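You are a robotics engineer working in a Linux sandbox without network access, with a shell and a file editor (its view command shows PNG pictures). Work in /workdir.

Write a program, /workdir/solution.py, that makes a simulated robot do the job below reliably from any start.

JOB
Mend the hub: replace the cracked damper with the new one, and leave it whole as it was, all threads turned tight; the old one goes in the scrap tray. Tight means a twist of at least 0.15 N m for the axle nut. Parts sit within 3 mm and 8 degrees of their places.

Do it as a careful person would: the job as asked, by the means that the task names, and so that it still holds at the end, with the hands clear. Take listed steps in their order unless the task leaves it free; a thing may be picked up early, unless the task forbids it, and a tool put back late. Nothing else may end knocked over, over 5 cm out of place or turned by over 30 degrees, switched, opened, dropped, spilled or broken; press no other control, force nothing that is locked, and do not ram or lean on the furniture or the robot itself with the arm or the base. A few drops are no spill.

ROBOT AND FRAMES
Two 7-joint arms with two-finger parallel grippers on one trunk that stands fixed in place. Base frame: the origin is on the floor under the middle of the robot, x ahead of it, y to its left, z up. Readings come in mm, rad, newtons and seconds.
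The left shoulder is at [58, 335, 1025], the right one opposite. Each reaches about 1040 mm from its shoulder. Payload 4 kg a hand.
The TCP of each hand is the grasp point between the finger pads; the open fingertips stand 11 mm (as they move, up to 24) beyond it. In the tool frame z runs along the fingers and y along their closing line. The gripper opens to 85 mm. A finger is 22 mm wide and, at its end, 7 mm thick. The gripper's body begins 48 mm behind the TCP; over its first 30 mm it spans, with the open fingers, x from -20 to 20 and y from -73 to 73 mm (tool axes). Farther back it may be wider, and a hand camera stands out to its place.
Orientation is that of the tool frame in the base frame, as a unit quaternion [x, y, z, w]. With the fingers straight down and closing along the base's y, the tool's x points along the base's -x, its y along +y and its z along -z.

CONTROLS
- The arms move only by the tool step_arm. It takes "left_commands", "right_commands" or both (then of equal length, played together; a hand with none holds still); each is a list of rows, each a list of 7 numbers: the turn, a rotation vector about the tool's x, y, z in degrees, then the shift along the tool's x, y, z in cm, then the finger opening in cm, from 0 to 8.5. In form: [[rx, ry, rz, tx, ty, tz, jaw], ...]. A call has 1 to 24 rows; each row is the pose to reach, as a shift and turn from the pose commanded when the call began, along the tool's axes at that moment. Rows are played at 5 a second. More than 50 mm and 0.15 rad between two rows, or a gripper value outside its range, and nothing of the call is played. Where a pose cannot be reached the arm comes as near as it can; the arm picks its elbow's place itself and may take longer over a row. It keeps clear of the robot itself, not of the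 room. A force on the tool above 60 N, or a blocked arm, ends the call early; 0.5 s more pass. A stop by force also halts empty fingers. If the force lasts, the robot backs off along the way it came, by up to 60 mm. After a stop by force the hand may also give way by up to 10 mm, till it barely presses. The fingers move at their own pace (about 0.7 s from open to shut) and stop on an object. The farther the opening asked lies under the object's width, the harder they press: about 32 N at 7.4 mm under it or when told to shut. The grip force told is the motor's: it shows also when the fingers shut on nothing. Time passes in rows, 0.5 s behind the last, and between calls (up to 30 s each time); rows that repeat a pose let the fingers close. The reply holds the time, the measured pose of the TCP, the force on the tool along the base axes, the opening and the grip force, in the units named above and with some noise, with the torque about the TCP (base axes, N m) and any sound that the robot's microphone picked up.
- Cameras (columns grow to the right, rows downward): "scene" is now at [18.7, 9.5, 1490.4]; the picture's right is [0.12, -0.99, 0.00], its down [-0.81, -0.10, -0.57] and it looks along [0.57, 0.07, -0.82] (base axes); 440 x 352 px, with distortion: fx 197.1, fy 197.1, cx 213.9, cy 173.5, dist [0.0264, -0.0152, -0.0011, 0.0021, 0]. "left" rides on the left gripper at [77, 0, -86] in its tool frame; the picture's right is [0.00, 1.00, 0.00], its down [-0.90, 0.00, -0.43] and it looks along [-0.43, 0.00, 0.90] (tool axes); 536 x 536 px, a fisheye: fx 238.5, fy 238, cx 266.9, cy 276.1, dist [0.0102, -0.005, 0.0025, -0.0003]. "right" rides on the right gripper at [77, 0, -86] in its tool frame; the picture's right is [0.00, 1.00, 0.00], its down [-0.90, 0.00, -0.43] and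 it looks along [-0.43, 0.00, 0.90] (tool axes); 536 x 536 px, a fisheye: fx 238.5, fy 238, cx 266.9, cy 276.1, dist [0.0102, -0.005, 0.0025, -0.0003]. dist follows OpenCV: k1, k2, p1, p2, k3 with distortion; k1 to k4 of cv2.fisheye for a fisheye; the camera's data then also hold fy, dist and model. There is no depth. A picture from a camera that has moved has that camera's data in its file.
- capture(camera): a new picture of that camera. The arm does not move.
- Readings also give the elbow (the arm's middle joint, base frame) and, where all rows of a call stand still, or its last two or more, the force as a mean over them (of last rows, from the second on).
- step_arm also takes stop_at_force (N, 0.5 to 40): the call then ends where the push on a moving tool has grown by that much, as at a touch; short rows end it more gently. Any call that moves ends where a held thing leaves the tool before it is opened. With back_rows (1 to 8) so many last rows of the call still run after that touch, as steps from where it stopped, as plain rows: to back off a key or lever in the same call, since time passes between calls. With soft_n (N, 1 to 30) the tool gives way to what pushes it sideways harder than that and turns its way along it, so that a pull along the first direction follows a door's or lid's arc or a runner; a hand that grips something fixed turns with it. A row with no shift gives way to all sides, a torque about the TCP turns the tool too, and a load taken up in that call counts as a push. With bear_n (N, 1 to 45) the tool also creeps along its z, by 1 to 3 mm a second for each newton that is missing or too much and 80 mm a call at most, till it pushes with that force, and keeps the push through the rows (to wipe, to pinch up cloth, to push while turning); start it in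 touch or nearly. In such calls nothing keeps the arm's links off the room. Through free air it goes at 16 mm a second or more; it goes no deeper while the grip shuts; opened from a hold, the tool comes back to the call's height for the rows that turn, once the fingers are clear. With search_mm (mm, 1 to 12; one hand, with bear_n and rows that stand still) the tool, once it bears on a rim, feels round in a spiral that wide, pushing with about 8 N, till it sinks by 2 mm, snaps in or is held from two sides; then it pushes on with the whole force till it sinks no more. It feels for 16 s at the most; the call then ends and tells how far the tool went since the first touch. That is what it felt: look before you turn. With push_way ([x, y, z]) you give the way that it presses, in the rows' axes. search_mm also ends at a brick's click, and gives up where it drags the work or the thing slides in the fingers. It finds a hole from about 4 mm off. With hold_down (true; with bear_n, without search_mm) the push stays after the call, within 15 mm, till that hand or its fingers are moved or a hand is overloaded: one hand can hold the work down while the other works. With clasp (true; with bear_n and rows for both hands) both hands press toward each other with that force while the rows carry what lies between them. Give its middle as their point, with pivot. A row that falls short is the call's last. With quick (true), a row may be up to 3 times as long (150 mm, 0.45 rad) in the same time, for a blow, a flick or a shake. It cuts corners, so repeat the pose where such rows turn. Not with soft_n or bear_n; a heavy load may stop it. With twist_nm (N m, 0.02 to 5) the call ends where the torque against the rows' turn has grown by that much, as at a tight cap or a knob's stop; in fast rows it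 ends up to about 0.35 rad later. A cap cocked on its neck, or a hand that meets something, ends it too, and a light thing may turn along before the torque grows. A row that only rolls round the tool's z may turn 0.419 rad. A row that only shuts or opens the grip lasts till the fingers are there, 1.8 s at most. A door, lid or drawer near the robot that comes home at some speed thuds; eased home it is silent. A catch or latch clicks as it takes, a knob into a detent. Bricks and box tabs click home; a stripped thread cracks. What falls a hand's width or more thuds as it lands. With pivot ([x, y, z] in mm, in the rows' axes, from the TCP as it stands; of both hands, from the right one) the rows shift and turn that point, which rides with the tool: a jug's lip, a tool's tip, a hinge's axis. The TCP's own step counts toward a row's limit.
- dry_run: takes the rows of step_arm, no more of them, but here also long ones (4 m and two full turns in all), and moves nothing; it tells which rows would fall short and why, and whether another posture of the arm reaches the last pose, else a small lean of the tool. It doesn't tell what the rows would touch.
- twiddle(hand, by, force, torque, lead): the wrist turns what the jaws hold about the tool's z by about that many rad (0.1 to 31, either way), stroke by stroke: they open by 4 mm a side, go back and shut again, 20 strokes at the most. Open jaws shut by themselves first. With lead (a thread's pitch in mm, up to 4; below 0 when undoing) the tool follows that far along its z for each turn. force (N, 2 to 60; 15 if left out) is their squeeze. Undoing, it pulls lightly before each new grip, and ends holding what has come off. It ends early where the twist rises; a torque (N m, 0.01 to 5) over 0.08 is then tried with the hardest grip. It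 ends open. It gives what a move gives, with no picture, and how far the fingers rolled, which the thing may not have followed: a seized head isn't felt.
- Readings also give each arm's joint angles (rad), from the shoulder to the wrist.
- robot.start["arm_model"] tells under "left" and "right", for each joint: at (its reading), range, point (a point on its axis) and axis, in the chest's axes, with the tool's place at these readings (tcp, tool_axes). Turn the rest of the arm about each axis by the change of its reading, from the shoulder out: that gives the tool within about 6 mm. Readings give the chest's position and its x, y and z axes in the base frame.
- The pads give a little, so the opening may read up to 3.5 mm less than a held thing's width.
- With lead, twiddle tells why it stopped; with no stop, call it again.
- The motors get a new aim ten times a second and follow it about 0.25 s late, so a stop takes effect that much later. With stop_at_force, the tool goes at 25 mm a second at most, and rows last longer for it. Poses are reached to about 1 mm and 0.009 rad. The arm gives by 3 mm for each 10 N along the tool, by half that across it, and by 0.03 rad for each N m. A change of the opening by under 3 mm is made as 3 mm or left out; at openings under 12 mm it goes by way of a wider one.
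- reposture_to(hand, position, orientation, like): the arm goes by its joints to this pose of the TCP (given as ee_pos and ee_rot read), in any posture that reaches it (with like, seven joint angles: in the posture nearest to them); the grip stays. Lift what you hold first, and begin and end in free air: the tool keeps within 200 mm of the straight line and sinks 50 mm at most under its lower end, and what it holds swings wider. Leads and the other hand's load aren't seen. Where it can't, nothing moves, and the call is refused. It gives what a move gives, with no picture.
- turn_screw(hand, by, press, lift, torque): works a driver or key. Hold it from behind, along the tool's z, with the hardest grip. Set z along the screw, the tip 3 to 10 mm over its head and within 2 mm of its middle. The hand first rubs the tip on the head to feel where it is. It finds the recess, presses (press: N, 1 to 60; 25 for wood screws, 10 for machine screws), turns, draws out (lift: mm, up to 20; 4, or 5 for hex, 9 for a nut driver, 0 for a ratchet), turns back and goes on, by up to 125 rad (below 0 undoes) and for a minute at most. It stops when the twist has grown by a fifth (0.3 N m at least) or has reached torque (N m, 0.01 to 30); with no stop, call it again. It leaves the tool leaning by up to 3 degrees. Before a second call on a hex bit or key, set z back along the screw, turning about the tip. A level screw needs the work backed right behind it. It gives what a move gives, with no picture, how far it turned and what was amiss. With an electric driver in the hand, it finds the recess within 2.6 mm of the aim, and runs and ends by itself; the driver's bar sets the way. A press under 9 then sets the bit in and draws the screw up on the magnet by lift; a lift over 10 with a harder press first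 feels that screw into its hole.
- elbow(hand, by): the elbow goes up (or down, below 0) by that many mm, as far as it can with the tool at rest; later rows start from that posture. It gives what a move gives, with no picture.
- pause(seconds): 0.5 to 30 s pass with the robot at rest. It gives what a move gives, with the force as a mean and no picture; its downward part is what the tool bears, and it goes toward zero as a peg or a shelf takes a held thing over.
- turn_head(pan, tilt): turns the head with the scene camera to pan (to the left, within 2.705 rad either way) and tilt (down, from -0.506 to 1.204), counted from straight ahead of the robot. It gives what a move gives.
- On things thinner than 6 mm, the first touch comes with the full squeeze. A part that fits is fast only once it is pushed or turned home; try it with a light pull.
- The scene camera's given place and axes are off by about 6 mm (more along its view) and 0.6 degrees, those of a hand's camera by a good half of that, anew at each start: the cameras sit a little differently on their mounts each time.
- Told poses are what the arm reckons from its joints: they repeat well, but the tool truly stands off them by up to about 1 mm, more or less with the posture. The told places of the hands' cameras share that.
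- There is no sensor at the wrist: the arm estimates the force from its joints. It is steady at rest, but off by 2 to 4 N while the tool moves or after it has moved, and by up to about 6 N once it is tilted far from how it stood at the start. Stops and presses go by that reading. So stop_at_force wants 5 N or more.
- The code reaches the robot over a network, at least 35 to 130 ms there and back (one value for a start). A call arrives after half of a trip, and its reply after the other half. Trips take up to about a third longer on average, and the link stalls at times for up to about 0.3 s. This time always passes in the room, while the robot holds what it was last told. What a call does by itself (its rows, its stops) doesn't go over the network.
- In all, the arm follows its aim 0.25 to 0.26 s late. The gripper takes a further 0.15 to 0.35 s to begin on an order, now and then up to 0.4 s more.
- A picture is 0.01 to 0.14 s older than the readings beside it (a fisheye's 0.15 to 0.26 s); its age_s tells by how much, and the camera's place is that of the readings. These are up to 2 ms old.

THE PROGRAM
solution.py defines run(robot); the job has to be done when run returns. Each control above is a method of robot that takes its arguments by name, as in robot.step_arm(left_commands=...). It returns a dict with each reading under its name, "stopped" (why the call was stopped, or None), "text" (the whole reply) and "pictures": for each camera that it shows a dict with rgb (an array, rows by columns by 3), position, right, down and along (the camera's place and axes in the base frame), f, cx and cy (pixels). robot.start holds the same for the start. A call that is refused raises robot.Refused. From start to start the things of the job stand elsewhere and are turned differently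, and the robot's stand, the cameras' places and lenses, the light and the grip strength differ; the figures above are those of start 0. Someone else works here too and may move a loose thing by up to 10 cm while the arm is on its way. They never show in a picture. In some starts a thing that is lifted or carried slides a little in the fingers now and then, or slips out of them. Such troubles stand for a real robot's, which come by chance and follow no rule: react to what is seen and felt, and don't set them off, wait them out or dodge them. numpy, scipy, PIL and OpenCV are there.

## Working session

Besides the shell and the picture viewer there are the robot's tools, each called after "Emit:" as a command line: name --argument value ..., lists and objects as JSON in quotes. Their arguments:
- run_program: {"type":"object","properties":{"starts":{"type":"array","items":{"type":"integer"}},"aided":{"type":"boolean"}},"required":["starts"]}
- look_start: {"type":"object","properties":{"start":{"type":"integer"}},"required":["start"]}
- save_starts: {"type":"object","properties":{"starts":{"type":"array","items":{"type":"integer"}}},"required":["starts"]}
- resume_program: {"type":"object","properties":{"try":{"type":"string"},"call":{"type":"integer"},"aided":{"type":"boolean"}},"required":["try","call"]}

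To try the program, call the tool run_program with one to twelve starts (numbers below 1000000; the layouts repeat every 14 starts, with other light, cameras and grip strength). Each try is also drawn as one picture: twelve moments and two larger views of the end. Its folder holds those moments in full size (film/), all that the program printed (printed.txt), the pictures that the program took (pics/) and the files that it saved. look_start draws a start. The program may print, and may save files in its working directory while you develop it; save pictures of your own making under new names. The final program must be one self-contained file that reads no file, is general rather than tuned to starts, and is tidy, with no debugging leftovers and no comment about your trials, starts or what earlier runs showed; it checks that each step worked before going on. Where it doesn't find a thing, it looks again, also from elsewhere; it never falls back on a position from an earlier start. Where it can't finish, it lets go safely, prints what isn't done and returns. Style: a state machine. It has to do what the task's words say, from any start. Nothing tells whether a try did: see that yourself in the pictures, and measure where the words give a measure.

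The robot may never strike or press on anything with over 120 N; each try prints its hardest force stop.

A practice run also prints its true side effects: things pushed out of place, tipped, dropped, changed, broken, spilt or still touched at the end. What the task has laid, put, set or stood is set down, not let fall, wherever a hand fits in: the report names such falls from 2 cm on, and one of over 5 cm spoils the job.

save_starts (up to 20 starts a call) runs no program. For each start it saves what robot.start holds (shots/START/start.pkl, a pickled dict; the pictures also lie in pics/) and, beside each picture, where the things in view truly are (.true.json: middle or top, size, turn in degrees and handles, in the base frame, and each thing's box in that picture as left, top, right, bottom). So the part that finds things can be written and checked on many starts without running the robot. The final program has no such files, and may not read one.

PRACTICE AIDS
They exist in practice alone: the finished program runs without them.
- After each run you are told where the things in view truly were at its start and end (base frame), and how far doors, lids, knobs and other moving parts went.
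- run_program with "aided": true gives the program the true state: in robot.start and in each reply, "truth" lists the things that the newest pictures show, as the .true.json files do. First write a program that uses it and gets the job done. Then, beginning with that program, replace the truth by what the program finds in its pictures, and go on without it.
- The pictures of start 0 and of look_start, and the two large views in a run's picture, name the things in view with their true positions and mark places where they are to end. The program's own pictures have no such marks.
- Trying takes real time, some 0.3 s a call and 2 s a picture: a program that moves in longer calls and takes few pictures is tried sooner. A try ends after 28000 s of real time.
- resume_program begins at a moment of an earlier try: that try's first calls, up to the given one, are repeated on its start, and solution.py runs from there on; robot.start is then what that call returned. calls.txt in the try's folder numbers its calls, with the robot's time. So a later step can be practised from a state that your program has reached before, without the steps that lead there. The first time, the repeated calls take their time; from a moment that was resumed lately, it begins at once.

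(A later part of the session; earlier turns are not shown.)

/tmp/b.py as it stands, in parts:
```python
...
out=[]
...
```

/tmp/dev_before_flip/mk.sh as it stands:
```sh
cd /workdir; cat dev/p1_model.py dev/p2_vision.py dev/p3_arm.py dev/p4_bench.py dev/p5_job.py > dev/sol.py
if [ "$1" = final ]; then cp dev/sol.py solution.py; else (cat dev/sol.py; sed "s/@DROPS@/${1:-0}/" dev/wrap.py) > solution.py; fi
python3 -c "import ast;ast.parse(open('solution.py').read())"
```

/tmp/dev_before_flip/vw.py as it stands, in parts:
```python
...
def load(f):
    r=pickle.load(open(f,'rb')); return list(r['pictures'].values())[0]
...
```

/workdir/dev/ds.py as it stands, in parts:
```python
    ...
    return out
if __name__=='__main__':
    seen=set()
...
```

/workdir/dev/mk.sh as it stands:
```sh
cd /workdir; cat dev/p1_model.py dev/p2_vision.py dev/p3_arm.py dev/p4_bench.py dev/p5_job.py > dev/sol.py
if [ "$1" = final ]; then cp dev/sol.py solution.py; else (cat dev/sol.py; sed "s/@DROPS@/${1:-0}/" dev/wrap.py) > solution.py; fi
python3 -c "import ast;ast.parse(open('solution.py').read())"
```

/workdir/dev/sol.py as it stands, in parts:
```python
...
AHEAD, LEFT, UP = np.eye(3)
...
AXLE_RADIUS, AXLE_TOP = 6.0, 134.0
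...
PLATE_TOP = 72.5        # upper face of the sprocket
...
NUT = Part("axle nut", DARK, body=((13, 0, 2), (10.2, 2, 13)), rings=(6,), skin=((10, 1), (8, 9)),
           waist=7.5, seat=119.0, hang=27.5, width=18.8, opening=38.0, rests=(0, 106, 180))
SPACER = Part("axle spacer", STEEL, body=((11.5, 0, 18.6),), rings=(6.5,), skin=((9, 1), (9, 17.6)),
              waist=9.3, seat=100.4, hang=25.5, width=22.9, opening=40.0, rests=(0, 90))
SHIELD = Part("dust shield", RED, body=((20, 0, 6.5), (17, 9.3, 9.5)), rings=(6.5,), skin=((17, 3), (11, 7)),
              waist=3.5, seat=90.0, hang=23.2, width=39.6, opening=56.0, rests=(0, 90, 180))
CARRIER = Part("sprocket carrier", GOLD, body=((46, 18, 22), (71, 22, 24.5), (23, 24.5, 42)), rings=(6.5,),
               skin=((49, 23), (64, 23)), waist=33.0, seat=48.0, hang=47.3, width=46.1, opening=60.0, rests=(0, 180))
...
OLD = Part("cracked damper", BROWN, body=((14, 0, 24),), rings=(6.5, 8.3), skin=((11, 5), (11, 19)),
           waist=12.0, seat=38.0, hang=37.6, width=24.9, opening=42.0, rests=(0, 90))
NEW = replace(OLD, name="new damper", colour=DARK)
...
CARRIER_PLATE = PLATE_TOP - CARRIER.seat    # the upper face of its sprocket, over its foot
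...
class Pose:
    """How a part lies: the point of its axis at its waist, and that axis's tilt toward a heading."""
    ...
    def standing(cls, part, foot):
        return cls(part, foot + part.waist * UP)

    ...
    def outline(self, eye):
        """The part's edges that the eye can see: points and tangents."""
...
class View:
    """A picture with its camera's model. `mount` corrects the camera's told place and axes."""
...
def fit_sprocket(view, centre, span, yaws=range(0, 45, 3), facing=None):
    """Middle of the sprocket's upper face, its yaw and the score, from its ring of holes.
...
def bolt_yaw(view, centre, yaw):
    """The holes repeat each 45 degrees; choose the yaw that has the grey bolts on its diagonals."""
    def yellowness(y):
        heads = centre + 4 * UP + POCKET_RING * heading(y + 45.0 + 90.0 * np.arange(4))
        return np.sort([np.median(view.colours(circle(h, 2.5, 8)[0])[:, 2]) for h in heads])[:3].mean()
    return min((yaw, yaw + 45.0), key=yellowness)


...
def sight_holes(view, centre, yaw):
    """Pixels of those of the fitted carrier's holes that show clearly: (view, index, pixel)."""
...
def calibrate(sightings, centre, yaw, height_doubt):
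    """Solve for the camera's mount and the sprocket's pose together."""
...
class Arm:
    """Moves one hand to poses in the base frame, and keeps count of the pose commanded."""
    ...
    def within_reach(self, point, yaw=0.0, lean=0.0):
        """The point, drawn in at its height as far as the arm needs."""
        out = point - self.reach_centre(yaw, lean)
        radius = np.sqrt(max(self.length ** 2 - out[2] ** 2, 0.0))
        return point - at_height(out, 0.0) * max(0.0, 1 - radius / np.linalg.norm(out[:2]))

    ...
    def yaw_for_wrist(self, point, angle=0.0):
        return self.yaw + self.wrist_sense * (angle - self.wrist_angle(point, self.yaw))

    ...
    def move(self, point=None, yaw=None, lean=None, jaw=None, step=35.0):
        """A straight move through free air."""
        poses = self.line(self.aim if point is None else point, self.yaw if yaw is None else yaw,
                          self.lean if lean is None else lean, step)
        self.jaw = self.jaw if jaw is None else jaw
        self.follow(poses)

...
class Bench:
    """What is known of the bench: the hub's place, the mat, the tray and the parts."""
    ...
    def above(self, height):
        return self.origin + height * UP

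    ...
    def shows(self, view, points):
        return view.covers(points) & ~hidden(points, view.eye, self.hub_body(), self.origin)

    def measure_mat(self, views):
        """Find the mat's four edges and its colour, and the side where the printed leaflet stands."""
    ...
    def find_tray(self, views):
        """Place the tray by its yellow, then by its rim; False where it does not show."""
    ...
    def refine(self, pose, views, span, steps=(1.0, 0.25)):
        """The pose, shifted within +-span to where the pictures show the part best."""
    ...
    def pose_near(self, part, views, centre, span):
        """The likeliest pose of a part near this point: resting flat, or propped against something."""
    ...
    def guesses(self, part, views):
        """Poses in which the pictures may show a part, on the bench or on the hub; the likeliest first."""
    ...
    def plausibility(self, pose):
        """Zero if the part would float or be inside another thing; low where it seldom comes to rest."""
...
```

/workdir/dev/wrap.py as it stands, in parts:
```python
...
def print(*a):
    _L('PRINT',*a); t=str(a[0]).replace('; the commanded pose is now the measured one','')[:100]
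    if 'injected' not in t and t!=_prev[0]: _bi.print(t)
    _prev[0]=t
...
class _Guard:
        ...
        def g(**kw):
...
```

Emit:
run_program --starts '[172,173,174,175,176,177,178,179,180,181,182,183]'

```text
start 172: the program ran to its end; ended at 802 s after 221 calls; force stops 0; side effects: none; picture: runs/044_start172/film.png
truly, at the start (base frame, mm): damper middle [500.0, -110.0, 752.0], turned -64.0 degrees; sprocket carrier middle [592.0, -48.0, 809.0], turned -45.0 degrees; dust shield middle [592.0, -48.0, 835.0], turned -45.0 degrees; axle spacer middle [592.0, -48.0, 850.0], turned -45.0 degrees; axle nut middle [592.0, -48.0, 866.0], turned -45.0 degrees; scrap tray top [455.0, -6.0, 744.0], turned 45.0 degrees; scrap tray middle [455.0, -6.0, 753.0], turned 45.0 degrees; leaflet middle [740.0, 84.0, 873.0], turned -46.0 degrees
truly, at the end (base frame, mm): damper middle [559.0, -48.0, 790.0], turned -63.0 degrees; sprocket carrier middle [592.0, -48.0, 809.0], turned -45.0 degrees; dust shield middle [592.0, -47.0, 835.0], turned -45.0 degrees; axle spacer middle [592.0, -47.0, 850.0], turned -45.0 degrees; axle nut middle [592.0, -48.0, 866.0], turned -72.0 degrees; cracked damper middle [457.0, -4.0, 756.0], turned -92.0 degrees; scrap tray top [455.0, -5.0, 744.0], turned 45.0 degrees
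The hub is mended.

start 173: the program ran to its end; ended at 808 s after 225 calls; force stops 0; side effects: none; picture: runs/044_start173/film.png
truly, at the start (base frame, mm): damper middle [520.0, -24.0, 752.0], turned 35.0 degrees; sprocket carrier middle [627.0, -83.0, 809.0], turned -45.0 degrees; dust shield middle [627.0, -83.0, 835.0], turned -45.0 degrees; axle spacer middle [627.0, -83.0, 850.0], turned -45.0 degrees; axle nut middle [627.0, -83.0, 866.0], turned -45.0 degrees; scrap tray top [690.0, -221.0, 744.0], turned -127.0 degrees; leaflet middle [773.0, 63.0, 873.0], turned -45.0 degrees; scrap tray middle [690.0, -221.0, 753.0], turned -127.0 degrees
truly, at the end (base frame, mm): damper middle [594.0, -83.0, 790.0], turned 19.0 degrees; sprocket carrier middle [627.0, -83.0, 809.0], turned -45.0 degrees; dust shield middle [628.0, -83.0, 835.0], turned -45.0 degrees; axle spacer middle [627.0, -83.0, 850.0], turned -45.0 degrees; axle nut middle [627.0, -83.0, 866.0], turned -78.0 degrees; cracked damper middle [692.0, -220.0, 756.0], turned -82.0 degrees; scrap tray top [692.0, -221.0, 744.0], turned -127.0 degrees
The hub is mended.

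start 174: the program ran to its end; ended at 972 s after 386 calls; force stops 0; side effects: none; picture: runs/044_start174/film.png
truly, at the start (base frame, mm): damper middle [518.0, -68.0, 752.0], turned -170.0 degrees; sprocket carrier middle [663.0, -48.0, 809.0], turned -45.0 degrees; dust shield middle [663.0, -48.0, 835.0], turned -45.0 degrees; axle spacer middle [663.0, -48.0, 850.0], turned -45.0 degrees; axle nut middle [663.0, -48.0, 866.0], turned -45.0 degrees; scrap tray top [579.0, 50.0, 744.0], turned -171.0 degrees; scrap tray middle [579.0, 50.0, 753.0], turned -171.0 degrees
truly, at the end (base frame, mm): damper middle [696.0, -48.0, 790.0], turned -45.0 degrees; damper middle [518.0, -68.0, 752.0], turned -170.0 degrees; damper middle [662.0, -81.0, 790.0], turned -45.0 degrees; sprocket carrier middle [662.0, -47.0, 872.0], turned -48.0 degrees; dust shield middle [737.0, -158.0, 745.0], turned -120.0 degrees; axle spacer middle [450.0, -50.0, 749.0], turned -60.0 degrees; axle nut middle [558.0, -122.0, 747.0], turned -162.0 degrees; cracked damper middle [630.0, -48.0, 790.0], turned -45.0 degrees; scrap tray top [579.0, 50.0, 744.0], turned -171.0 degrees
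park: stopped in row 17 (right hand): the held thing left the tool; the commanded pose is now the measured one
park: stopped in row 9 (right hand): the held thing left the tool; the commanded pose is now the measured one
survey: not found: sprocket carrier, dust shield
survey: not found: sprocket carrier, dust shield
Not done: the new damper is not fitted; the sprocket carrier is not fitted; the dust shield is not fitted; the axle spacer is not fitted; the axle nut is not fitted; the nut is not tightened; the cracked damper is not in the tray.

start 175: the program ran to its end; ended at 813 s after 221 calls; force stops 0; side effects: none; picture: runs/044_start175/film.png
truly, at the start (base frame, mm): damper middle [576.0, -25.0, 752.0], turned -105.0 degrees; sprocket carrier middle [698.0, -83.0, 809.0], turned -45.0 degrees; dust shield middle [698.0, -83.0, 835.0], turned -45.0 degrees; axle nut middle [698.0, -83.0, 866.0], turned -45.0 degrees; scrap tray top [615.0, -217.0, 744.0], turned -4.0 degrees; scrap tray middle [615.0, -217.0, 753.0], turned -4.0 degrees
truly, at the end (base frame, mm): damper middle [665.0, -82.0, 790.0], turned -148.0 degrees; sprocket carrier middle [698.0, -82.0, 809.0], turned -45.0 degrees; dust shield middle [698.0, -83.0, 835.0], turned -45.0 degrees; axle spacer middle [697.0, -83.0, 850.0], turned -46.0 degrees; axle nut middle [698.0, -83.0, 866.0], turned -73.0 degrees; cracked damper middle [618.0, -214.0, 756.0], turned 40.0 degrees; scrap tray top [617.0, -216.0, 744.0], turned -4.0 degrees
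The hub is mended.

start 176: the program ran to its end; ended at 808 s after 226 calls; force stops 0; side effects: none; picture: runs/044_start176/film.png
truly, at the start (base frame, mm): damper middle [680.0, -176.0, 752.0], turned 65.0 degrees; sprocket carrier middle [592.0, -48.0, 809.0], turned -45.0 degrees; dust shield middle [592.0, -48.0, 835.0], turned -45.0 degrees; axle spacer middle [592.0, -48.0, 850.0], turned -45.0 degrees; axle nut middle [592.0, -48.0, 866.0], turned -45.0 degrees; scrap tray top [463.0, -108.0, 744.0], turned 166.0 degrees; scrap tray middle [463.0, -108.0, 753.0], turned 166.0 degrees; leaflet middle [751.0, 84.0, 873.0], turned -47.0 degrees
truly, at the end (base frame, mm): damper middle [559.0, -48.0, 790.0], turned 36.0 degrees; sprocket carrier middle [592.0, -47.0, 809.0], turned -45.0 degrees; dust shield middle [592.0, -48.0, 835.0], turned -55.0 degrees; axle spacer middle [592.0, -48.0, 850.0], turned -53.0 degrees; axle nut middle [592.0, -48.0, 866.0], turned -75.0 degrees; cracked damper middle [466.0, -109.0, 756.0], turned 31.0 degrees; scrap tray top [463.0, -108.0, 744.0], turned 166.0 degrees
The hub is mended.

start 177: the program ran to its end; ended at 910 s after 267 calls; force stops 0; side effects: none; picture: runs/044_start177/film.png
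truly, at the start (base frame, mm): damper middle [571.0, -177.0, 752.0], turned -154.0 degrees; sprocket carrier middle [627.0, -12.0, 809.0], turned -45.0 degrees; dust shield middle [627.0, -12.0, 835.0], turned -45.0 degrees; axle spacer middle [627.0, -12.0, 850.0], turned -45.0 degrees; axle nut middle [627.0, -12.0, 866.0], turned -45.0 degrees; scrap tray top [486.0, -82.0, 744.0], turned -9.0 degrees; scrap tray middle [486.0, -82.0, 753.0], turned -9.0 degrees
truly, at the end (base frame, mm): damper middle [594.0, -13.0, 790.0], turned -174.0 degrees; sprocket carrier middle [627.0, -13.0, 809.0], turned -45.0 degrees; dust shield middle [628.0, -12.0, 835.0], turned -45.0 degrees; axle spacer middle [627.0, -12.0, 850.0], turned -46.0 degrees; axle nut middle [627.0, -12.0, 866.0], turned -74.0 degrees; cracked damper middle [488.0, -80.0, 756.0], turned 36.0 degrees; scrap tray top [486.0, -82.0, 744.0], turned -9.0 degrees
fit: the axle nut stopped 7 mm short of its seat
The hub is mended.

start 178: the program ran to its end; ended at 814 s after 219 calls; force stops 0; side effects: none; picture: runs/044_start178/film.png
truly, at the start (base frame, mm): damper middle [636.0, -190.0, 752.0], turned -27.0 degrees; sprocket carrier middle [627.0, -12.0, 809.0], turned -45.0 degrees; dust shield middle [627.0, -12.0, 835.0], turned -45.0 degrees; axle spacer middle [627.0, -12.0, 850.0], turned -45.0 degrees; axle nut middle [627.0, -12.0, 866.0], turned -45.0 degrees; scrap tray top [543.0, 74.0, 744.0], turned 24.0 degrees; scrap tray middle [543.0, 74.0, 753.0], turned 24.0 degrees
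truly, at the end (base frame, mm): damper middle [594.0, -12.0, 790.0], turned -38.0 degrees; damper middle [627.0, -45.0, 790.0], turned -45.0 degrees; sprocket carrier middle [628.0, -12.0, 809.0], turned -45.0 degrees; dust shield middle [628.0, -12.0, 835.0], turned -46.0 degrees; axle spacer middle [627.0, -13.0, 850.0], turned -41.0 degrees; axle nut middle [627.0, -12.0, 866.0], turned -89.0 degrees; cracked damper middle [547.0, 74.0, 756.0], turned 76.0 degrees; scrap tray top [544.0, 76.0, 744.0], turned 24.0 degrees
The hub is mended.

start 179: the program ran to its end; ended at 817 s after 225 calls; force stops 0; side effects: none; picture: runs/044_start179/film.png
truly, at the start (base frame, mm): damper middle [468.0, 411.0, 752.0], turned 50.0 degrees; sprocket carrier middle [452.0, 585.0, 809.0], turned 0.0 degrees; dust shield middle [452.0, 585.0, 835.0], turned 0.0 degrees; axle spacer middle [452.0, 585.0, 850.0], turned 0.0 degrees; axle nut middle [452.0, 585.0, 866.0], turned 0.0 degrees; scrap tray top [326.0, 495.0, 744.0], turned 15.0 degrees; scrap tray middle [326.0, 495.0, 753.0], turned 15.0 degrees; leaflet middle [473.0, 794.0, 873.0], turned 0.0 degrees
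truly, at the end (base frame, mm): sprocket carrier middle [452.0, 585.0, 809.0], turned 0.0 degrees; dust shield middle [452.0, 586.0, 835.0], turned 0.0 degrees; axle spacer middle [452.0, 585.0, 850.0], turned 1.0 degrees; axle nut middle [452.0, 585.0, 866.0], turned -29.0 degrees; cracked damper middle [325.0, 497.0, 756.0], turned 60.0 degrees; scrap tray top [326.0, 495.0, 744.0], turned 15.0 degrees; scrap tray middle [326.0, 495.0, 753.0], turned 15.0 degrees
The hub is mended.

start 180: the program ran to its end; ended at 809 s after 226 calls; force stops 0; side effects: none; picture: runs/044_start180/film.png
truly, at the start (base frame, mm): damper middle [504.0, -54.0, 752.0], turned 29.0 degrees; sprocket carrier middle [592.0, 94.0, 809.0], turned -45.0 degrees; dust shield middle [592.0, 94.0, 835.0], turned -45.0 degrees; axle spacer middle [592.0, 94.0, 850.0], turned -45.0 degrees; axle nut middle [592.0, 94.0, 866.0], turned -45.0 degrees; scrap tray top [423.0, 50.0, 744.0], turned 26.0 degrees; leaflet middle [737.0, 223.0, 873.0], turned -43.0 degrees; scrap tray middle [423.0, 50.0, 753.0], turned 26.0 degrees
truly, at the end (base frame, mm): damper middle [559.0, 94.0, 790.0], turned 75.0 degrees; sprocket carrier middle [592.0, 94.0, 809.0], turned -45.0 degrees; dust shield middle [592.0, 94.0, 835.0], turned -45.0 degrees; axle spacer middle [592.0, 94.0, 850.0], turned -45.0 degrees; axle nut middle [592.0, 94.0, 866.0], turned 103.0 degrees; cracked damper middle [425.0, 52.0, 756.0], turned -108.0 degrees; scrap tray top [424.0, 50.0, 744.0], turned 26.0 degrees
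The hub is mended.

start 181: the program ran to its end; ended at 811 s after 222 calls; force stops 0; side effects: none; picture: runs/044_start181/film.png
truly, at the start (base frame, mm): damper middle [487.0, -214.0, 752.0], turned 45.0 degrees; sprocket carrier middle [556.0, -12.0, 809.0], turned -45.0 degrees; dust shield middle [556.0, -12.0, 835.0], turned -45.0 degrees; axle spacer middle [556.0, -12.0, 850.0], turned -45.0 degrees; axle nut middle [556.0, -12.0, 866.0], turned -45.0 degrees; scrap tray top [400.0, -19.0, 744.0], turned 121.0 degrees; leaflet middle [698.0, 117.0, 873.0], turned -43.0 degrees; scrap tray middle [400.0, -19.0, 753.0], turned 121.0 degrees
truly, at the end (base frame, mm): damper middle [523.0, -12.0, 790.0], turned 15.0 degrees; sprocket carrier middle [557.0, -12.0, 809.0], turned -45.0 degrees; dust shield middle [557.0, -12.0, 835.0], turned -45.0 degrees; axle spacer middle [556.0, -12.0, 850.0], turned -45.0 degrees; axle nut middle [556.0, -12.0, 866.0], turned -74.0 degrees; cracked damper middle [400.0, -16.0, 756.0], turned -14.0 degrees; scrap tray top [401.0, -18.0, 744.0], turned 121.0 degrees
The hub is mended.

start 182: the program ran to its end; ended at 846 s after 240 calls; force stops 0; side effects: none; picture: runs/044_start182/film.png
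truly, at the start (base frame, mm): damper middle [526.0, 91.0, 752.0], turned -132.0 degrees; sprocket carrier middle [627.0, -12.0, 809.0], turned -45.0 degrees; dust shield middle [627.0, -12.0, 835.0], turned -45.0 degrees; axle spacer middle [627.0, -12.0, 850.0], turned -45.0 degrees; axle nut middle [627.0, -12.0, 866.0], turned -45.0 degrees; scrap tray top [497.0, -68.0, 744.0], turned 79.0 degrees; scrap tray middle [497.0, -68.0, 753.0], turned 79.0 degrees
truly, at the end (base frame, mm): damper middle [594.0, -12.0, 790.0], turned -177.0 degrees; damper middle [627.0, -45.0, 790.0], turned -45.0 degrees; sprocket carrier middle [628.0, -12.0, 809.0], turned -45.0 degrees; dust shield middle [628.0, -12.0, 835.0], turned -120.0 degrees; axle spacer middle [628.0, -13.0, 850.0], turned -45.0 degrees; axle nut middle [627.0, -12.0, 866.0], turned 47.0 degrees; cracked damper middle [499.0, -66.0, 756.0], turned -56.0 degrees; scrap tray top [498.0, -68.0, 744.0], turned 79.0 degrees
fetch: the jaws did not shut on the dust shield
The hub is mended.

start 183: the program ran to its end; ended at 800 s after 223 calls; force stops 0; side effects: none; picture: runs/044_start183/film.png
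truly, at the start (base frame, mm): damper middle [558.0, 145.0, 752.0], turned -80.0 degrees; sprocket carrier middle [663.0, 23.0, 809.0], turned -45.0 degrees; dust shield middle [663.0, 23.0, 835.0], turned -45.0 degrees; axle spacer middle [663.0, 23.0, 850.0], turned -45.0 degrees; axle nut middle [663.0, 23.0, 866.0], turned -45.0 degrees; scrap tray top [513.0, -18.0, 744.0], turned 65.0 degrees; scrap tray middle [513.0, -18.0, 753.0], turned 65.0 degrees; leaflet middle [808.0, 169.0, 873.0], turned -45.0 degrees
truly, at the end (base frame, mm): sprocket carrier middle [663.0, 23.0, 809.0], turned -45.0 degrees; dust shield middle [663.0, 23.0, 835.0], turned 14.0 degrees; axle spacer middle [662.0, 23.0, 850.0], turned -45.0 degrees; axle nut middle [663.0, 23.0, 866.0], turned -78.0 degrees; cracked damper middle [515.0, -17.0, 756.0], turned -70.0 degrees; scrap tray top [513.0, -19.0, 744.0], turned 65.0 degrees
The hub is mended.
```

```bash
cd /workdir && ls runs/044_start174/pics | grep png | tr '\n' ' '; echo; sed -n 1,130p runs/044_start174/calls.txt | awk '{printf $1":"$2":"substr($4,1,4)" "}'
```

```text
000_left.png 000_right.png 000_scene.png 005_right.png 008_right.png 010_right.png 013_right.png 021_right.png 023_right.png 026_right.png 046_right.png 049_right.png 051_right.png 053_right.png 056_right.png 058_right.png 073_right.png 088_right.png 092_right.png 094_right.png 096_right.png 107_right.png 109_right.png 111_right.png 114_right.png 116_right.png 118_right.png 120_right.png 122_right.png 124_right.png 126_right.png 129_right.png 131_right.png 133_right.png 135_right.png 137_right.png 139_right.png 142_right.png 144_right.png 146_right.png 148_right.png 150_right.png 152_right.png 154_right.png 156_right.png 159_right.png 161_right.png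 163_right.png 165_right.png 167_right.png 169_right.png 172_right.png 174_right.png 176_right.png 178_right.png 180_right.png 182_right.png 184_right.png 186_right.png 189_right.png 191_right.png 193_right.png 195_right.png 197_right.png 200_right.png 202_right.png 204_right.png 206_right.png 208_right.png 210_right.png 212_right.png 214_right.png 216_right.png 218_right.png 221_right.png 223_right.png 225_right.png 227_right.png 229_right.png 231_right.png 233_right.png 235_right.png 237_right.png 240_right.png 242_right.png 244_right.png 246_right.png 249_right.png 251_right.png 253_right.png 255_right.png 257_right.png 260_right.png 262_right.png 264_right.png 266_right.png 268_right.png 270_right.png 272_right.png 274_right.png 276_right.png 278_right.png 280_right.png 282_right.png 285_right.png 287_right.png 289_right.png 291_right.png 293_right.png 295_right.png 297_right.png 299_right.png 301_right.png 303_right.png 305_right.png 308_right.png 310_right.png 312_right.png 314_right.png 316_right.png 318_right.png 320_right.png 322_right.png 324_right.png 326_right.png 328_right.png 331_right.png 333_right.png 335_right.png 337_right.png 339_right.png 341_right.png 343_right.png 345_right.png 347_right.png 349_right.png 351_right.png 354_right.png 356_right.png 358_right.png 360_right.png 362_right.png 364_right.png 366_right.png 368_right.png 370_right.png 372_right.png 374_right.png 377_right.png 379_right.png 381_right.png 383_right.png 385_right.png 387_right.png 389_right.png 391_right.png 393_right.png 395_right.png 397_right.png 399_right.png 401_right.png 404_right.png 406_right.png 408_right.png 410_right.png 412_right.png 414_right.png 416_right.png 
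1:2.5:step 2:10.0:repo 3:13.3:step 4:13.3:capt 5:17.6:step 6:17.7:capt 7:21.5:step 8:21.5:capt 9:25.7:step 10:25.7:capt 11:29.7:step 12:34.2:step 13:35.8:step 14:36.7:step 15:46.4:step 16:46.5:capt 17:50.1:step 18:50.3:capt 19:54.6:step 20:54.7:capt 21:58.9:step 22:59.9:step 23:62.2:step 24:138.0:twid 25:138.9:step 26:208.7:twid 27:209.6:step 28:276.9:twid 29:278.5:step 30:279.5:step 31:283.4:step 32:284.7:step 33:285.5:step 34:287.0:step 35:289.5:step 36:289.5:capt 37:293.3:step 38:293.3:capt 39:297.7:step 40:297.7:capt 41:307.3:step 42:307.4:capt 43:311.4:step 44:311.4:capt 45:315.8:step 46:315.9:capt 47:319.2:step 48:320.3:step 49:322.9:step 50:324.2:step 51:325.8:step 52:327.2:step 53:330.3:step 54:331.2:step 55:333.6:step 56:337.2:step 57:338.5:step 58:339.6:step 59:341.2:step 60:341.2:capt 61:342.8:step 62:344.9:step 63:346.3:step 64:348.4:step 65:350.4:step 66:352.0:step 67:353.6:step 68:356.5:step 69:357.5:step 70:359.8:step 71:363.6:step 72:365.1:step 73:366.7:step 74:366.7:capt 75:368.3:step 76:370.8:step 77:370.9:capt 78:374.8:step 79:374.9:capt 80:379.0:step 81:379.1:capt 82:382.6:step 83:383.9:step 84:386.7:step 85:388.5:step 86:390.1:step 87:392.3:step 88:393.8:step 89:394.5:step 90:397.9:step 91:397.9:capt 92:401.9:step 93:401.9:capt 94:406.1:step 95:406.1:capt 96:414.8:step 97:414.8:capt 98:418.8:step 99:418.8:capt 100:423.0:step 101:423.0:capt 102:424.6:step 103:424.6:capt 104:428.6:step 105:428.6:capt 106:432.8:step 107:432.9:capt 108:434.6:step 109:434.6:capt 110:438.8:step 111:438.8:capt 112:443.0:step 113:443.0:capt 114:444.7:step 115:444.7:capt 116:448.7:step 117:448.7:capt 118:452.9:step 119:453.0:capt 120:461.3:step 121:461.3:capt 122:465.3:step 123:465.3:capt 124:469.5:step 125:469.5:capt 126:471.2:step 127:471.2:capt 128:475.2:step 129:475.2:capt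 130:479.4:step 
```

View /workdir/runs/044_start174/film.png

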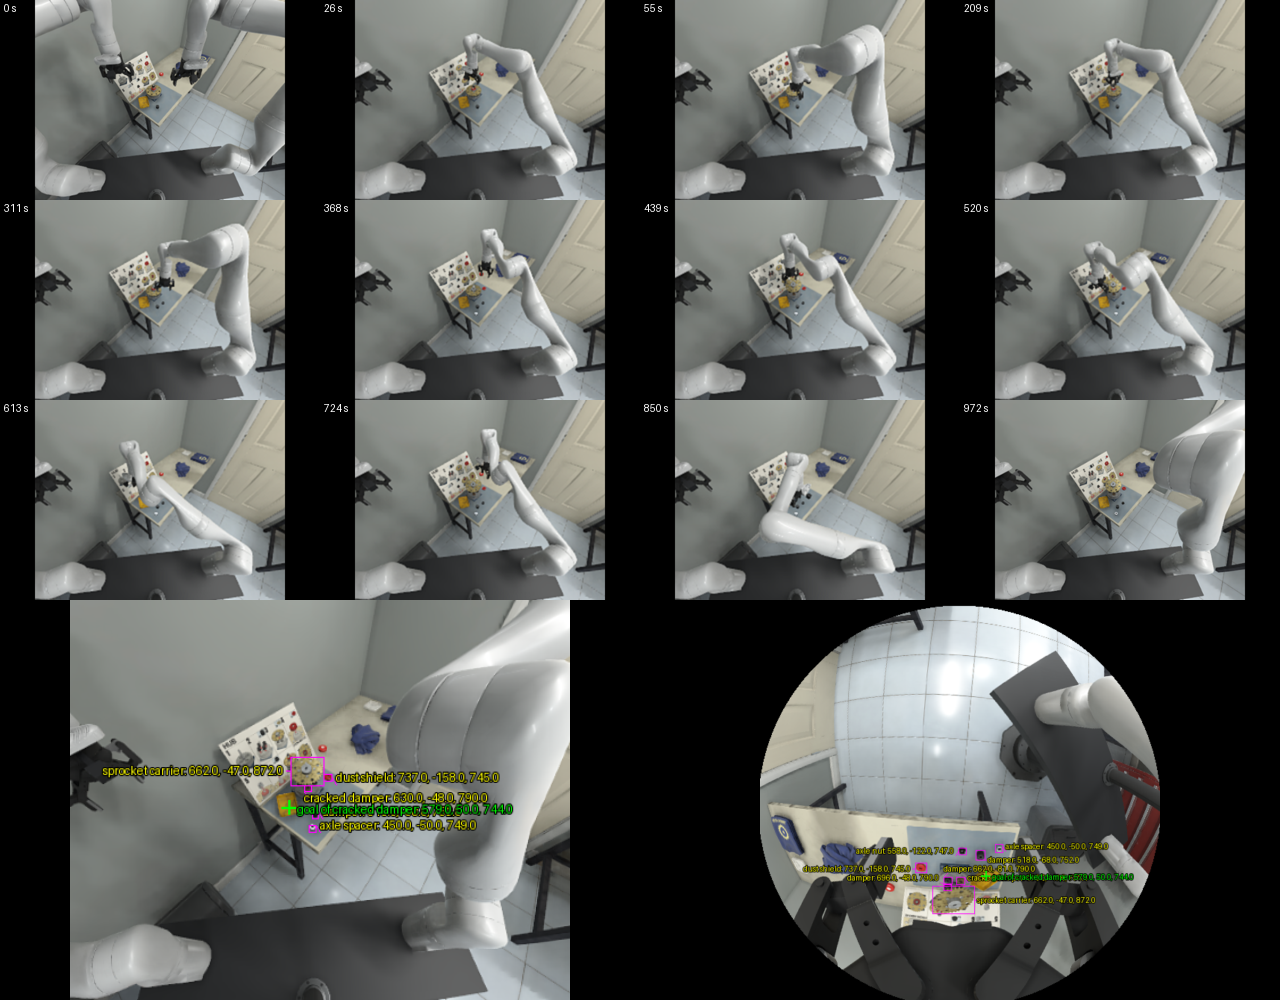

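```bash
cd /workdir && python3 - <<'E'
from PIL import Image
import json
W=Image.new('RGB',(536*2,536*2))
for i,n in enumerate(('107','109','111','118')):
    W.paste(Image.open(f'runs/044_start174/pics/{n}_right.png').convert('RGB'),(536*(i%2),536*(i//2)))
    print(json.load(open(f'runs/044_start174/pics/{n}_right.json'))['position'])
W.save('/tmp/m174.png')
E
cat dev/ld.py
```

```text
[605.5, 6.4, 1000.3]
[728.0, -8.1, 1000.8]
[668.2, -122.9, 1001.1]
[601.0, 9.5, 1001.0]
import sys,glob,pickle,re,time; sys.path.insert(0,'/workdir/dev')
from sol import *
import vw,dr
PARTS={p.name:p for p in (NUT,SPACER,SHIELD,CARRIER,OLD,NEW)}
def fmt(x): return f"<{np.round(x.centre,1)} to {x.toward:.0f} tilt {x.tilt:.0f} s {x.score:.2f}>"
def cap(run,start,n):
    r=pickle.load(open(f'/workdir/runs/{run}_start{start}/c{n:03d}.pkl','rb'))
    v=View(list(r['pictures'].values())[0],r['mount']); b=None
    if r['bench']:
        b=Bench(0,0); vars(b).update(r['bench']); b.fitted={PARTS[n] for n in b.fitted}
        b.loose={PARTS[n]:Pose(PARTS[n],*q) for n,q in b.loose.items()}
    return v,b,r
def caps(run,start): return sorted(int(f[-7:-4]) for f in glob.glob(f'/workdir/runs/{run}_start{start}/c[0-9]*.pkl'))
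def tr(r,part):
    n=part.name.replace('new ','')
    return [(np.array(t['centre']),t['yaw'],t['tilt']) for t in r.get('truth',[]) if t['name']==n and 'centre' in t]
```

View /tmp/m174.png

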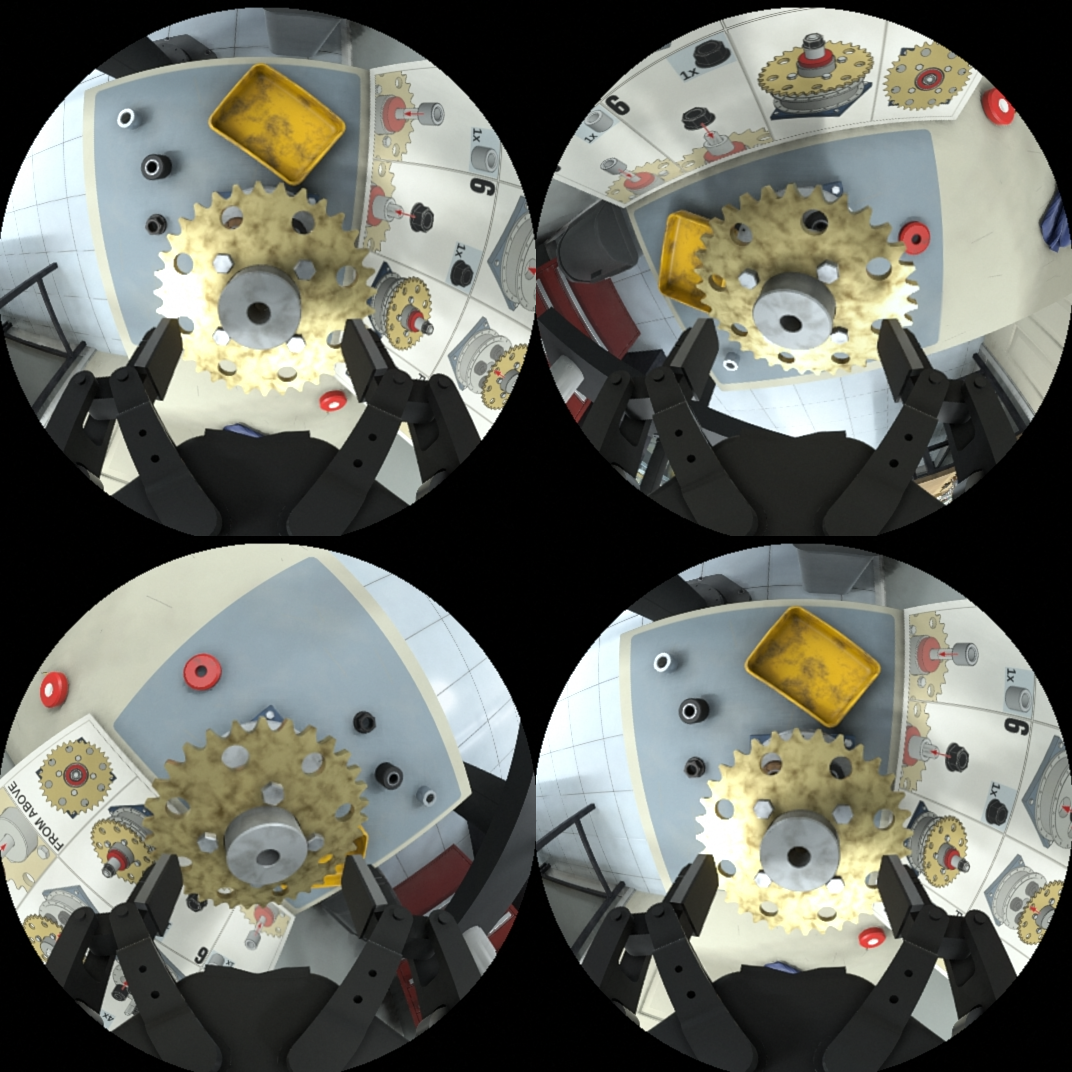

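```bash
cd /workdir && cat > dev/r174.py <<'E'
import sys,json,glob; sys.path.insert(0,'/workdir/dev')
from sol import *
from PIL import Image
def fmt(x): return f"<{np.round(x.centre,1)} to {x.toward:.0f} tilt {x.tilt:.0f} s {x.score:.2f}>"
D='/workdir/runs/044_start174/pics/'
names=sorted(f[len(D):-4] for f in glob.glob(D+'*_right.png'))[1:]
def view(n,mount=np.zeros(6)):
    p=json.load(open(D+n+'.json')); p['rgb']=np.array(Image.open(D+n+'.png').convert('RGB')); p.setdefault('f',p.get('fx'))
    return View(p,mount)
vs=[view(n) for n in names[1:4]]+[view(names[0])]
c=np.array([663,-48,740+PLATE_TOP]); plate,yaw,_=fit_sprocket(vs[-1],c,(12,12,12)); S=[]
for v in vs:
    p,y,_=fit_sprocket(v,plate,(14,14,8),[yaw]); S+=sight_holes(v,p,y)
mount,plate,yaw,mis=calibrate(S,c,yaw,0.05)
b=Bench(plate-PLATE_TOP*UP,bolt_yaw(vs[1],plate,yaw)); b.measure_mat(vs[:3]+vs[3:]); b.find_tray(vs)
b.fitted={OLD}
for part,xy in((NEW,(518,-68)),(SHIELD,(737,-158)),(SPACER,(450,-50)),(NUT,(558,-122))):
    b.loose[part]=Pose.standing(part,np.array([*xy,740.]))
if __name__=='__main__':
    print(b.origin,b.yaw,mis)
    i0=names.index('107_right')
    for k in range(0,36,3):
        V=[view(n,mount) for n in names[i0+k:i0+k+3]]
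        mid=np.mean([v.eye for v in V],0).round()
        sh=b.refine(b.loose[SHIELD],V,(3,3,0),(1.0,)).score
        tr=Pose.standing(CARRIER,np.array([662,-47,851.]))
        keep=b.loose.pop(SHIELD)
        print(names[i0+k],mid,'shield',round(sh,2),fmt(b.pose_near(SHIELD,V,keep.centre,8.0)),'| carrier',round(b.refine(tr,V,(3,3,3),(1.0,)).score,2),[round(b.shows(v,tr.outline(v.eye)[0]).mean(),2) for v in V],b.plausibility(tr))
        b.loose[SHIELD]=keep
E
timeout 500 python3 dev/r174.py
```

```text
[661.98751057 -46.88789737 740.00027331] 45.10059830497227 0.13201053679199504
107_right [668. -42. 998.] shield 0.5 <[ 736.5 -156.   743.5] to 180 tilt 0 s 0.56> | carrier 0.0 [np.float64(0.3), np.float64(0.32), np.float64(0.33)] 1.0
114_right [661. -44. 998.] shield 0.52 <[ 735.5 -156.5  743.5] to 180 tilt 0 s 0.59> | carrier 0.0 [np.float64(0.35), np.float64(0.38), np.float64(0.25)] 1.0
120_right [654. -34. 998.] shield 0.39 <[ 736. -156.  746.] to 0 tilt 180 s 0.44> | carrier 0.0 [np.float64(0.19), np.float64(0.38), np.float64(0.47)] 1.0
126_right [681. -26. 998.] shield 0.54 <[ 736.  -156.5  743.5] to 180 tilt 0 s 0.60> | carrier 0.25 [np.float64(0.63), np.float64(0.18), np.float64(0.28)] 1.0
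133_right [666. -42. 998.] shield 0.52 <[ 736.5 -156.5  743.5] to 180 tilt 0 s 0.57> | carrier 0.0 [np.float64(0.29), np.float64(0.32), np.float64(0.33)] 1.0
139_right [672. -46. 998.] shield 0.53 <[ 736.5 -156.5  743.5] to 180 tilt 0 s 0.60> | carrier 0.0 [np.float64(0.33), np.float64(0.28), np.float64(0.35)] 1.0
146_right [649. -32. 998.] shield 0.38 <[ 736.  -157.5  746. ] to 0 tilt 180 s 0.41> | carrier 0.0 [np.float64(0.18), np.float64(0.42), np.float64(0.48)] 1.0
152_right [683. -23. 998.] shield 0.53 <[ 736.  -156.   743.5] to 180 tilt 0 s 0.59> | carrier 0.21 [np.float64(0.67), np.float64(0.19), np.float64(0.24)] 1.0
159_right [ 635. -231.  998.] shield 0.46 <[ 735.5 -158.   743.5] to 180 tilt 0 s 0.58> | carrier 0.24 [np.float64(0.23), np.float64(0.56), np.float64(0.0)] 1.0
165_right [585.  91. 998.] shield 0.03 <[ 730.5 -167.5  760. ] to 92 tilt 90 s 0.04> | carrier 0.26 [np.float64(0.62), np.float64(0.48), np.float64(0.0)] 1.0
172_right [577.  59. 998.] shield 0.03 <[ 728.5 -166.5  760. ] to 197 tilt 90 s 0.08> | carrier 0.32 [np.float64(0.0), np.float64(0.68), np.float64(0.88)] 1.0
178_right [636. -34. 998.] shield 0.47 <[ 735.5 -156.   746. ] to 0 tilt 180 s 0.55> | carrier 0.27 [np.float64(0.42), np.float64(0.78), np.float64(0.15)] 1.0
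```

```bash
cd /workdir && cat > /tmp/t.py <<'E'
import sys,time; sys.path.insert(0,'/workdir/dev')
from r174 import *
i0=names.index('107_right')
low,high=PLATE_TOP,AXLE_TOP+CARRIER_PLATE
for n in names[i0:i0+9]+names[i0-3:i0]:
    v=view(n,mount); t=time.time()
    p,y,s=fit_sprocket(v,b.above((low+high)/2),(2,2,(high-low)/2))
    print(n,p.round(1),round(y,1),round(s,2),round(time.time()-t,2))
# negatives: bare hub, from earlier runs
for f in ('runs/040_start168/pics/123_right','runs/040_start168/pics/127_right'):
    pass
E
timeout 300 python3 /tmp/t.py
```

```text
107_right [661.  -46.9 866.1] 42.7 0.36 0.12
109_right [658.8 -48.7 863.4] 41.7 0.38 0.12
111_right [659.6 -46.4 876.7] -0.7 0.35 0.11
114_right [659.5 -47.4 884. ] 42.0 0.35 0.12
116_right [660.4 -47.2 876.1] 41.7 0.37 0.12
118_right [661.7 -46.4 865.5] 43.3 0.38 0.13
120_right [661.1 -46.2 867.7] 42.7 0.39 0.12
122_right [658.4 -47.4 860.2] -2.3 0.38 0.12
124_right [659.7 -46.9 879.8] -0.3 0.36 0.11
092_right [662.  -46.9 813.2] 0.3 0.61 0.12
094_right [662.  -47.6 813. ] 0.3 0.71 0.12
096_right [662.  -47.4 812.3] 0.0 0.74 0.12
```

```bash
cd /workdir && cat dev/sol.py > solution.py && cat >> solution.py <<'E'


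def run(robot):
    import pickle
    arm=Arm(robot,'right'); out={}
    for z in (950,984,1010):
        p=arm.within_reach(np.array([662.,-47,z]))
        for w in (110,0,-110):
            arm.move(p,arm.yaw_for_wrist(p,w),jaw=85.)
            r=robot.capture(camera='right'); out[z,w]=r['pictures']['right']
    print([t for t in r['truth'] if 'carrier' in t['name']])
    pickle.dump(out,open('high.pkl','wb'))
E
```

```text
(no output)
```

Emit:
resume_program --try "044_start174" --call 89 --aided true

```text
start 174: the program ran to its end; ended at 437 s after 20 calls; force stops 0; side effects: none; picture: runs/045_start174/film.png
truly, at the start (base frame, mm): damper middle [518.0, -68.0, 752.0], turned -170.0 degrees; sprocket carrier middle [663.0, -48.0, 809.0], turned -45.0 degrees; dust shield middle [663.0, -48.0, 835.0], turned -45.0 degrees; axle spacer middle [663.0, -48.0, 850.0], turned -45.0 degrees; axle nut middle [663.0, -48.0, 866.0], turned -45.0 degrees; scrap tray top [579.0, 50.0, 744.0], turned -171.0 degrees; scrap tray middle [579.0, 50.0, 753.0], turned -171.0 degrees
truly, at the end (base frame, mm): damper middle [518.0, -68.0, 752.0], turned -170.0 degrees; sprocket carrier middle [662.0, -47.0, 872.0], turned -48.0 degrees; dust shield middle [737.0, -158.0, 745.0], turned -120.0 degrees; axle spacer middle [450.0, -50.0, 749.0], turned -60.0 degrees; axle nut middle [558.0, -122.0, 747.0], turned -162.0 degrees; cracked damper middle [630.0, -48.0, 790.0], turned -45.0 degrees; scrap tray top [579.0, 50.0, 744.0], turned -171.0 degrees; leaflet middle [808.0, 98.0, 873.0], turned -45.0 degrees; scrap tray middle [579.0, 50.0, 753.0], turned -171.0 degrees; red tape measure middle [963.0, -161.0, 749.0], turned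 -20.0 degrees
[{'name': 'sprocket carrier', 'centre': [662.0, -47.0, 872.0], 'size': [142.0, 142.0, 42.0], 'yaw': -48.0, 'tilt': 13, 'foot_top_z': [831.0, 913.0]}]
```

```bash
cd /workdir && sh dev/mk.sh final && cat > /tmp/t.py <<'E'
import sys,time,pickle; sys.path.insert(0,'/workdir/dev')
from r174 import *
H=pickle.load(open('runs/045_start174/high.pkl','rb'))
i0=names.index('107_right')
for z in (916,950,984,1010):
    for clear in (0.05,0.14,0.35):
        V=[View(H[z,w],mount,clear) for w in (110,0,-110)] if z>916 else [View(view(n).picture,mount,clear) for n in names[i0:i0+3]]
        t=time.time(); g=b.guesses(CARRIER,V)
        print(z,clear,[fmt(p) for p in g[:2]],'| near',fmt(b.pose_near(CARRIER,V,np.array([662,-47,884.]),8.0)),round(time.time()-t,1))
E
timeout 560 python3 /tmp/t.py
```

```text
916 0.05 ['<[655.5 -44.9 852. ] to -45 tilt 30 s 0.20>', '<[649.5 -38.4 837.5] to -113 tilt 148 s 0.18>'] | near <[658.5 -55.  800. ] to 0 tilt 180 s 0.17> 7.3
916 0.14 ['<[659.  -46.4 884. ] to 143 tilt 24 s 0.34>', '<[671.  -43.9 861.5] to -166 tilt 58 s 0.22>'] | near <[670.5 -43.5 887.5] to -121 tilt 61 s 0.21> 8.0
916 0.35 ['<[659.  -45.4 881.5] to 164 tilt 12 s 0.36>', '<[656.  -44.4 837.5] to 45 tilt 150 s 0.17>'] | near <[659.  -45.5 881. ] to 162 tilt 13 s 0.36> 9.6
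950 0.05 ['<[659.  -44.4 888. ] to 163 tilt 21 s 0.36>', '<[661.  -46.9 872. ] to -164 tilt 9 s 0.25>'] | near <[658.5 -45.5 879. ] to 153 tilt 13 s 0.34> 7.8
950 0.14 ['<[659.  -45.4 881.5] to 166 tilt 14 s 0.39>', '<[658.  -41.4 824. ] to 0 tilt 0 s 0.19>'] | near <[659.  -45.5 881.5] to 166 tilt 14 s 0.39> 9.9
950 0.35 ['<[659.  -45.4 881. ] to 153 tilt 13 s 0.37>', '<[663.5 -45.4 853.5] to 45 tilt 153 s 0.20>'] | near <[659.  -45.5 881. ] to 153 tilt 13 s 0.38> 10.5
984 0.05 ['<[659.5 -45.9 881.5] to 161 tilt 16 s 0.41>', '<[662.5 -50.4 866. ] to 153 tilt 13 s 0.24>'] | near <[659. -46. 881.] to 161 tilt 16 s 0.41> 9.6
984 0.14 ['<[659.  -45.9 881. ] to 161 tilt 16 s 0.41>', '<[662.5 -50.9 865.5] to 140 tilt 14 s 0.23>'] | near <[659.  -46.  881.5] to 166 tilt 14 s 0.40> 10.3
984 0.35 ['<[659.  -45.9 881. ] to 166 tilt 14 s 0.39>', '<[662.5 -50.9 866. ] to 140 tilt 14 s 0.23>'] | near <[659. -46. 881.] to 166 tilt 14 s 0.39> 11.9
1010 0.05 ['<[659.  -45.9 880.5] to 151 tilt 17 s 0.41>', '<[659.  -36.4 865. ] to -121 tilt 25 s 0.24>'] | near <[659.5 -46.  881. ] to 150 tilt 16 s 0.41> 9.8
1010 0.14 ['<[659.5 -45.9 880.5] to 166 tilt 14 s 0.40>', '<[658.5 -35.9 865. ] to -135 tilt 30 s 0.24>'] | near <[659.5 -46.  881.5] to 166 tilt 14 s 0.41> 10.1
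1010 0.35 ['<[659.  -45.9 881. ] to 166 tilt 14 s 0.40>', '<[658.5 -35.9 865. ] to -135 tilt 30 s 0.24>'] | near <[659. -46. 881.] to 166 tilt 14 s 0.40> 10.0
```

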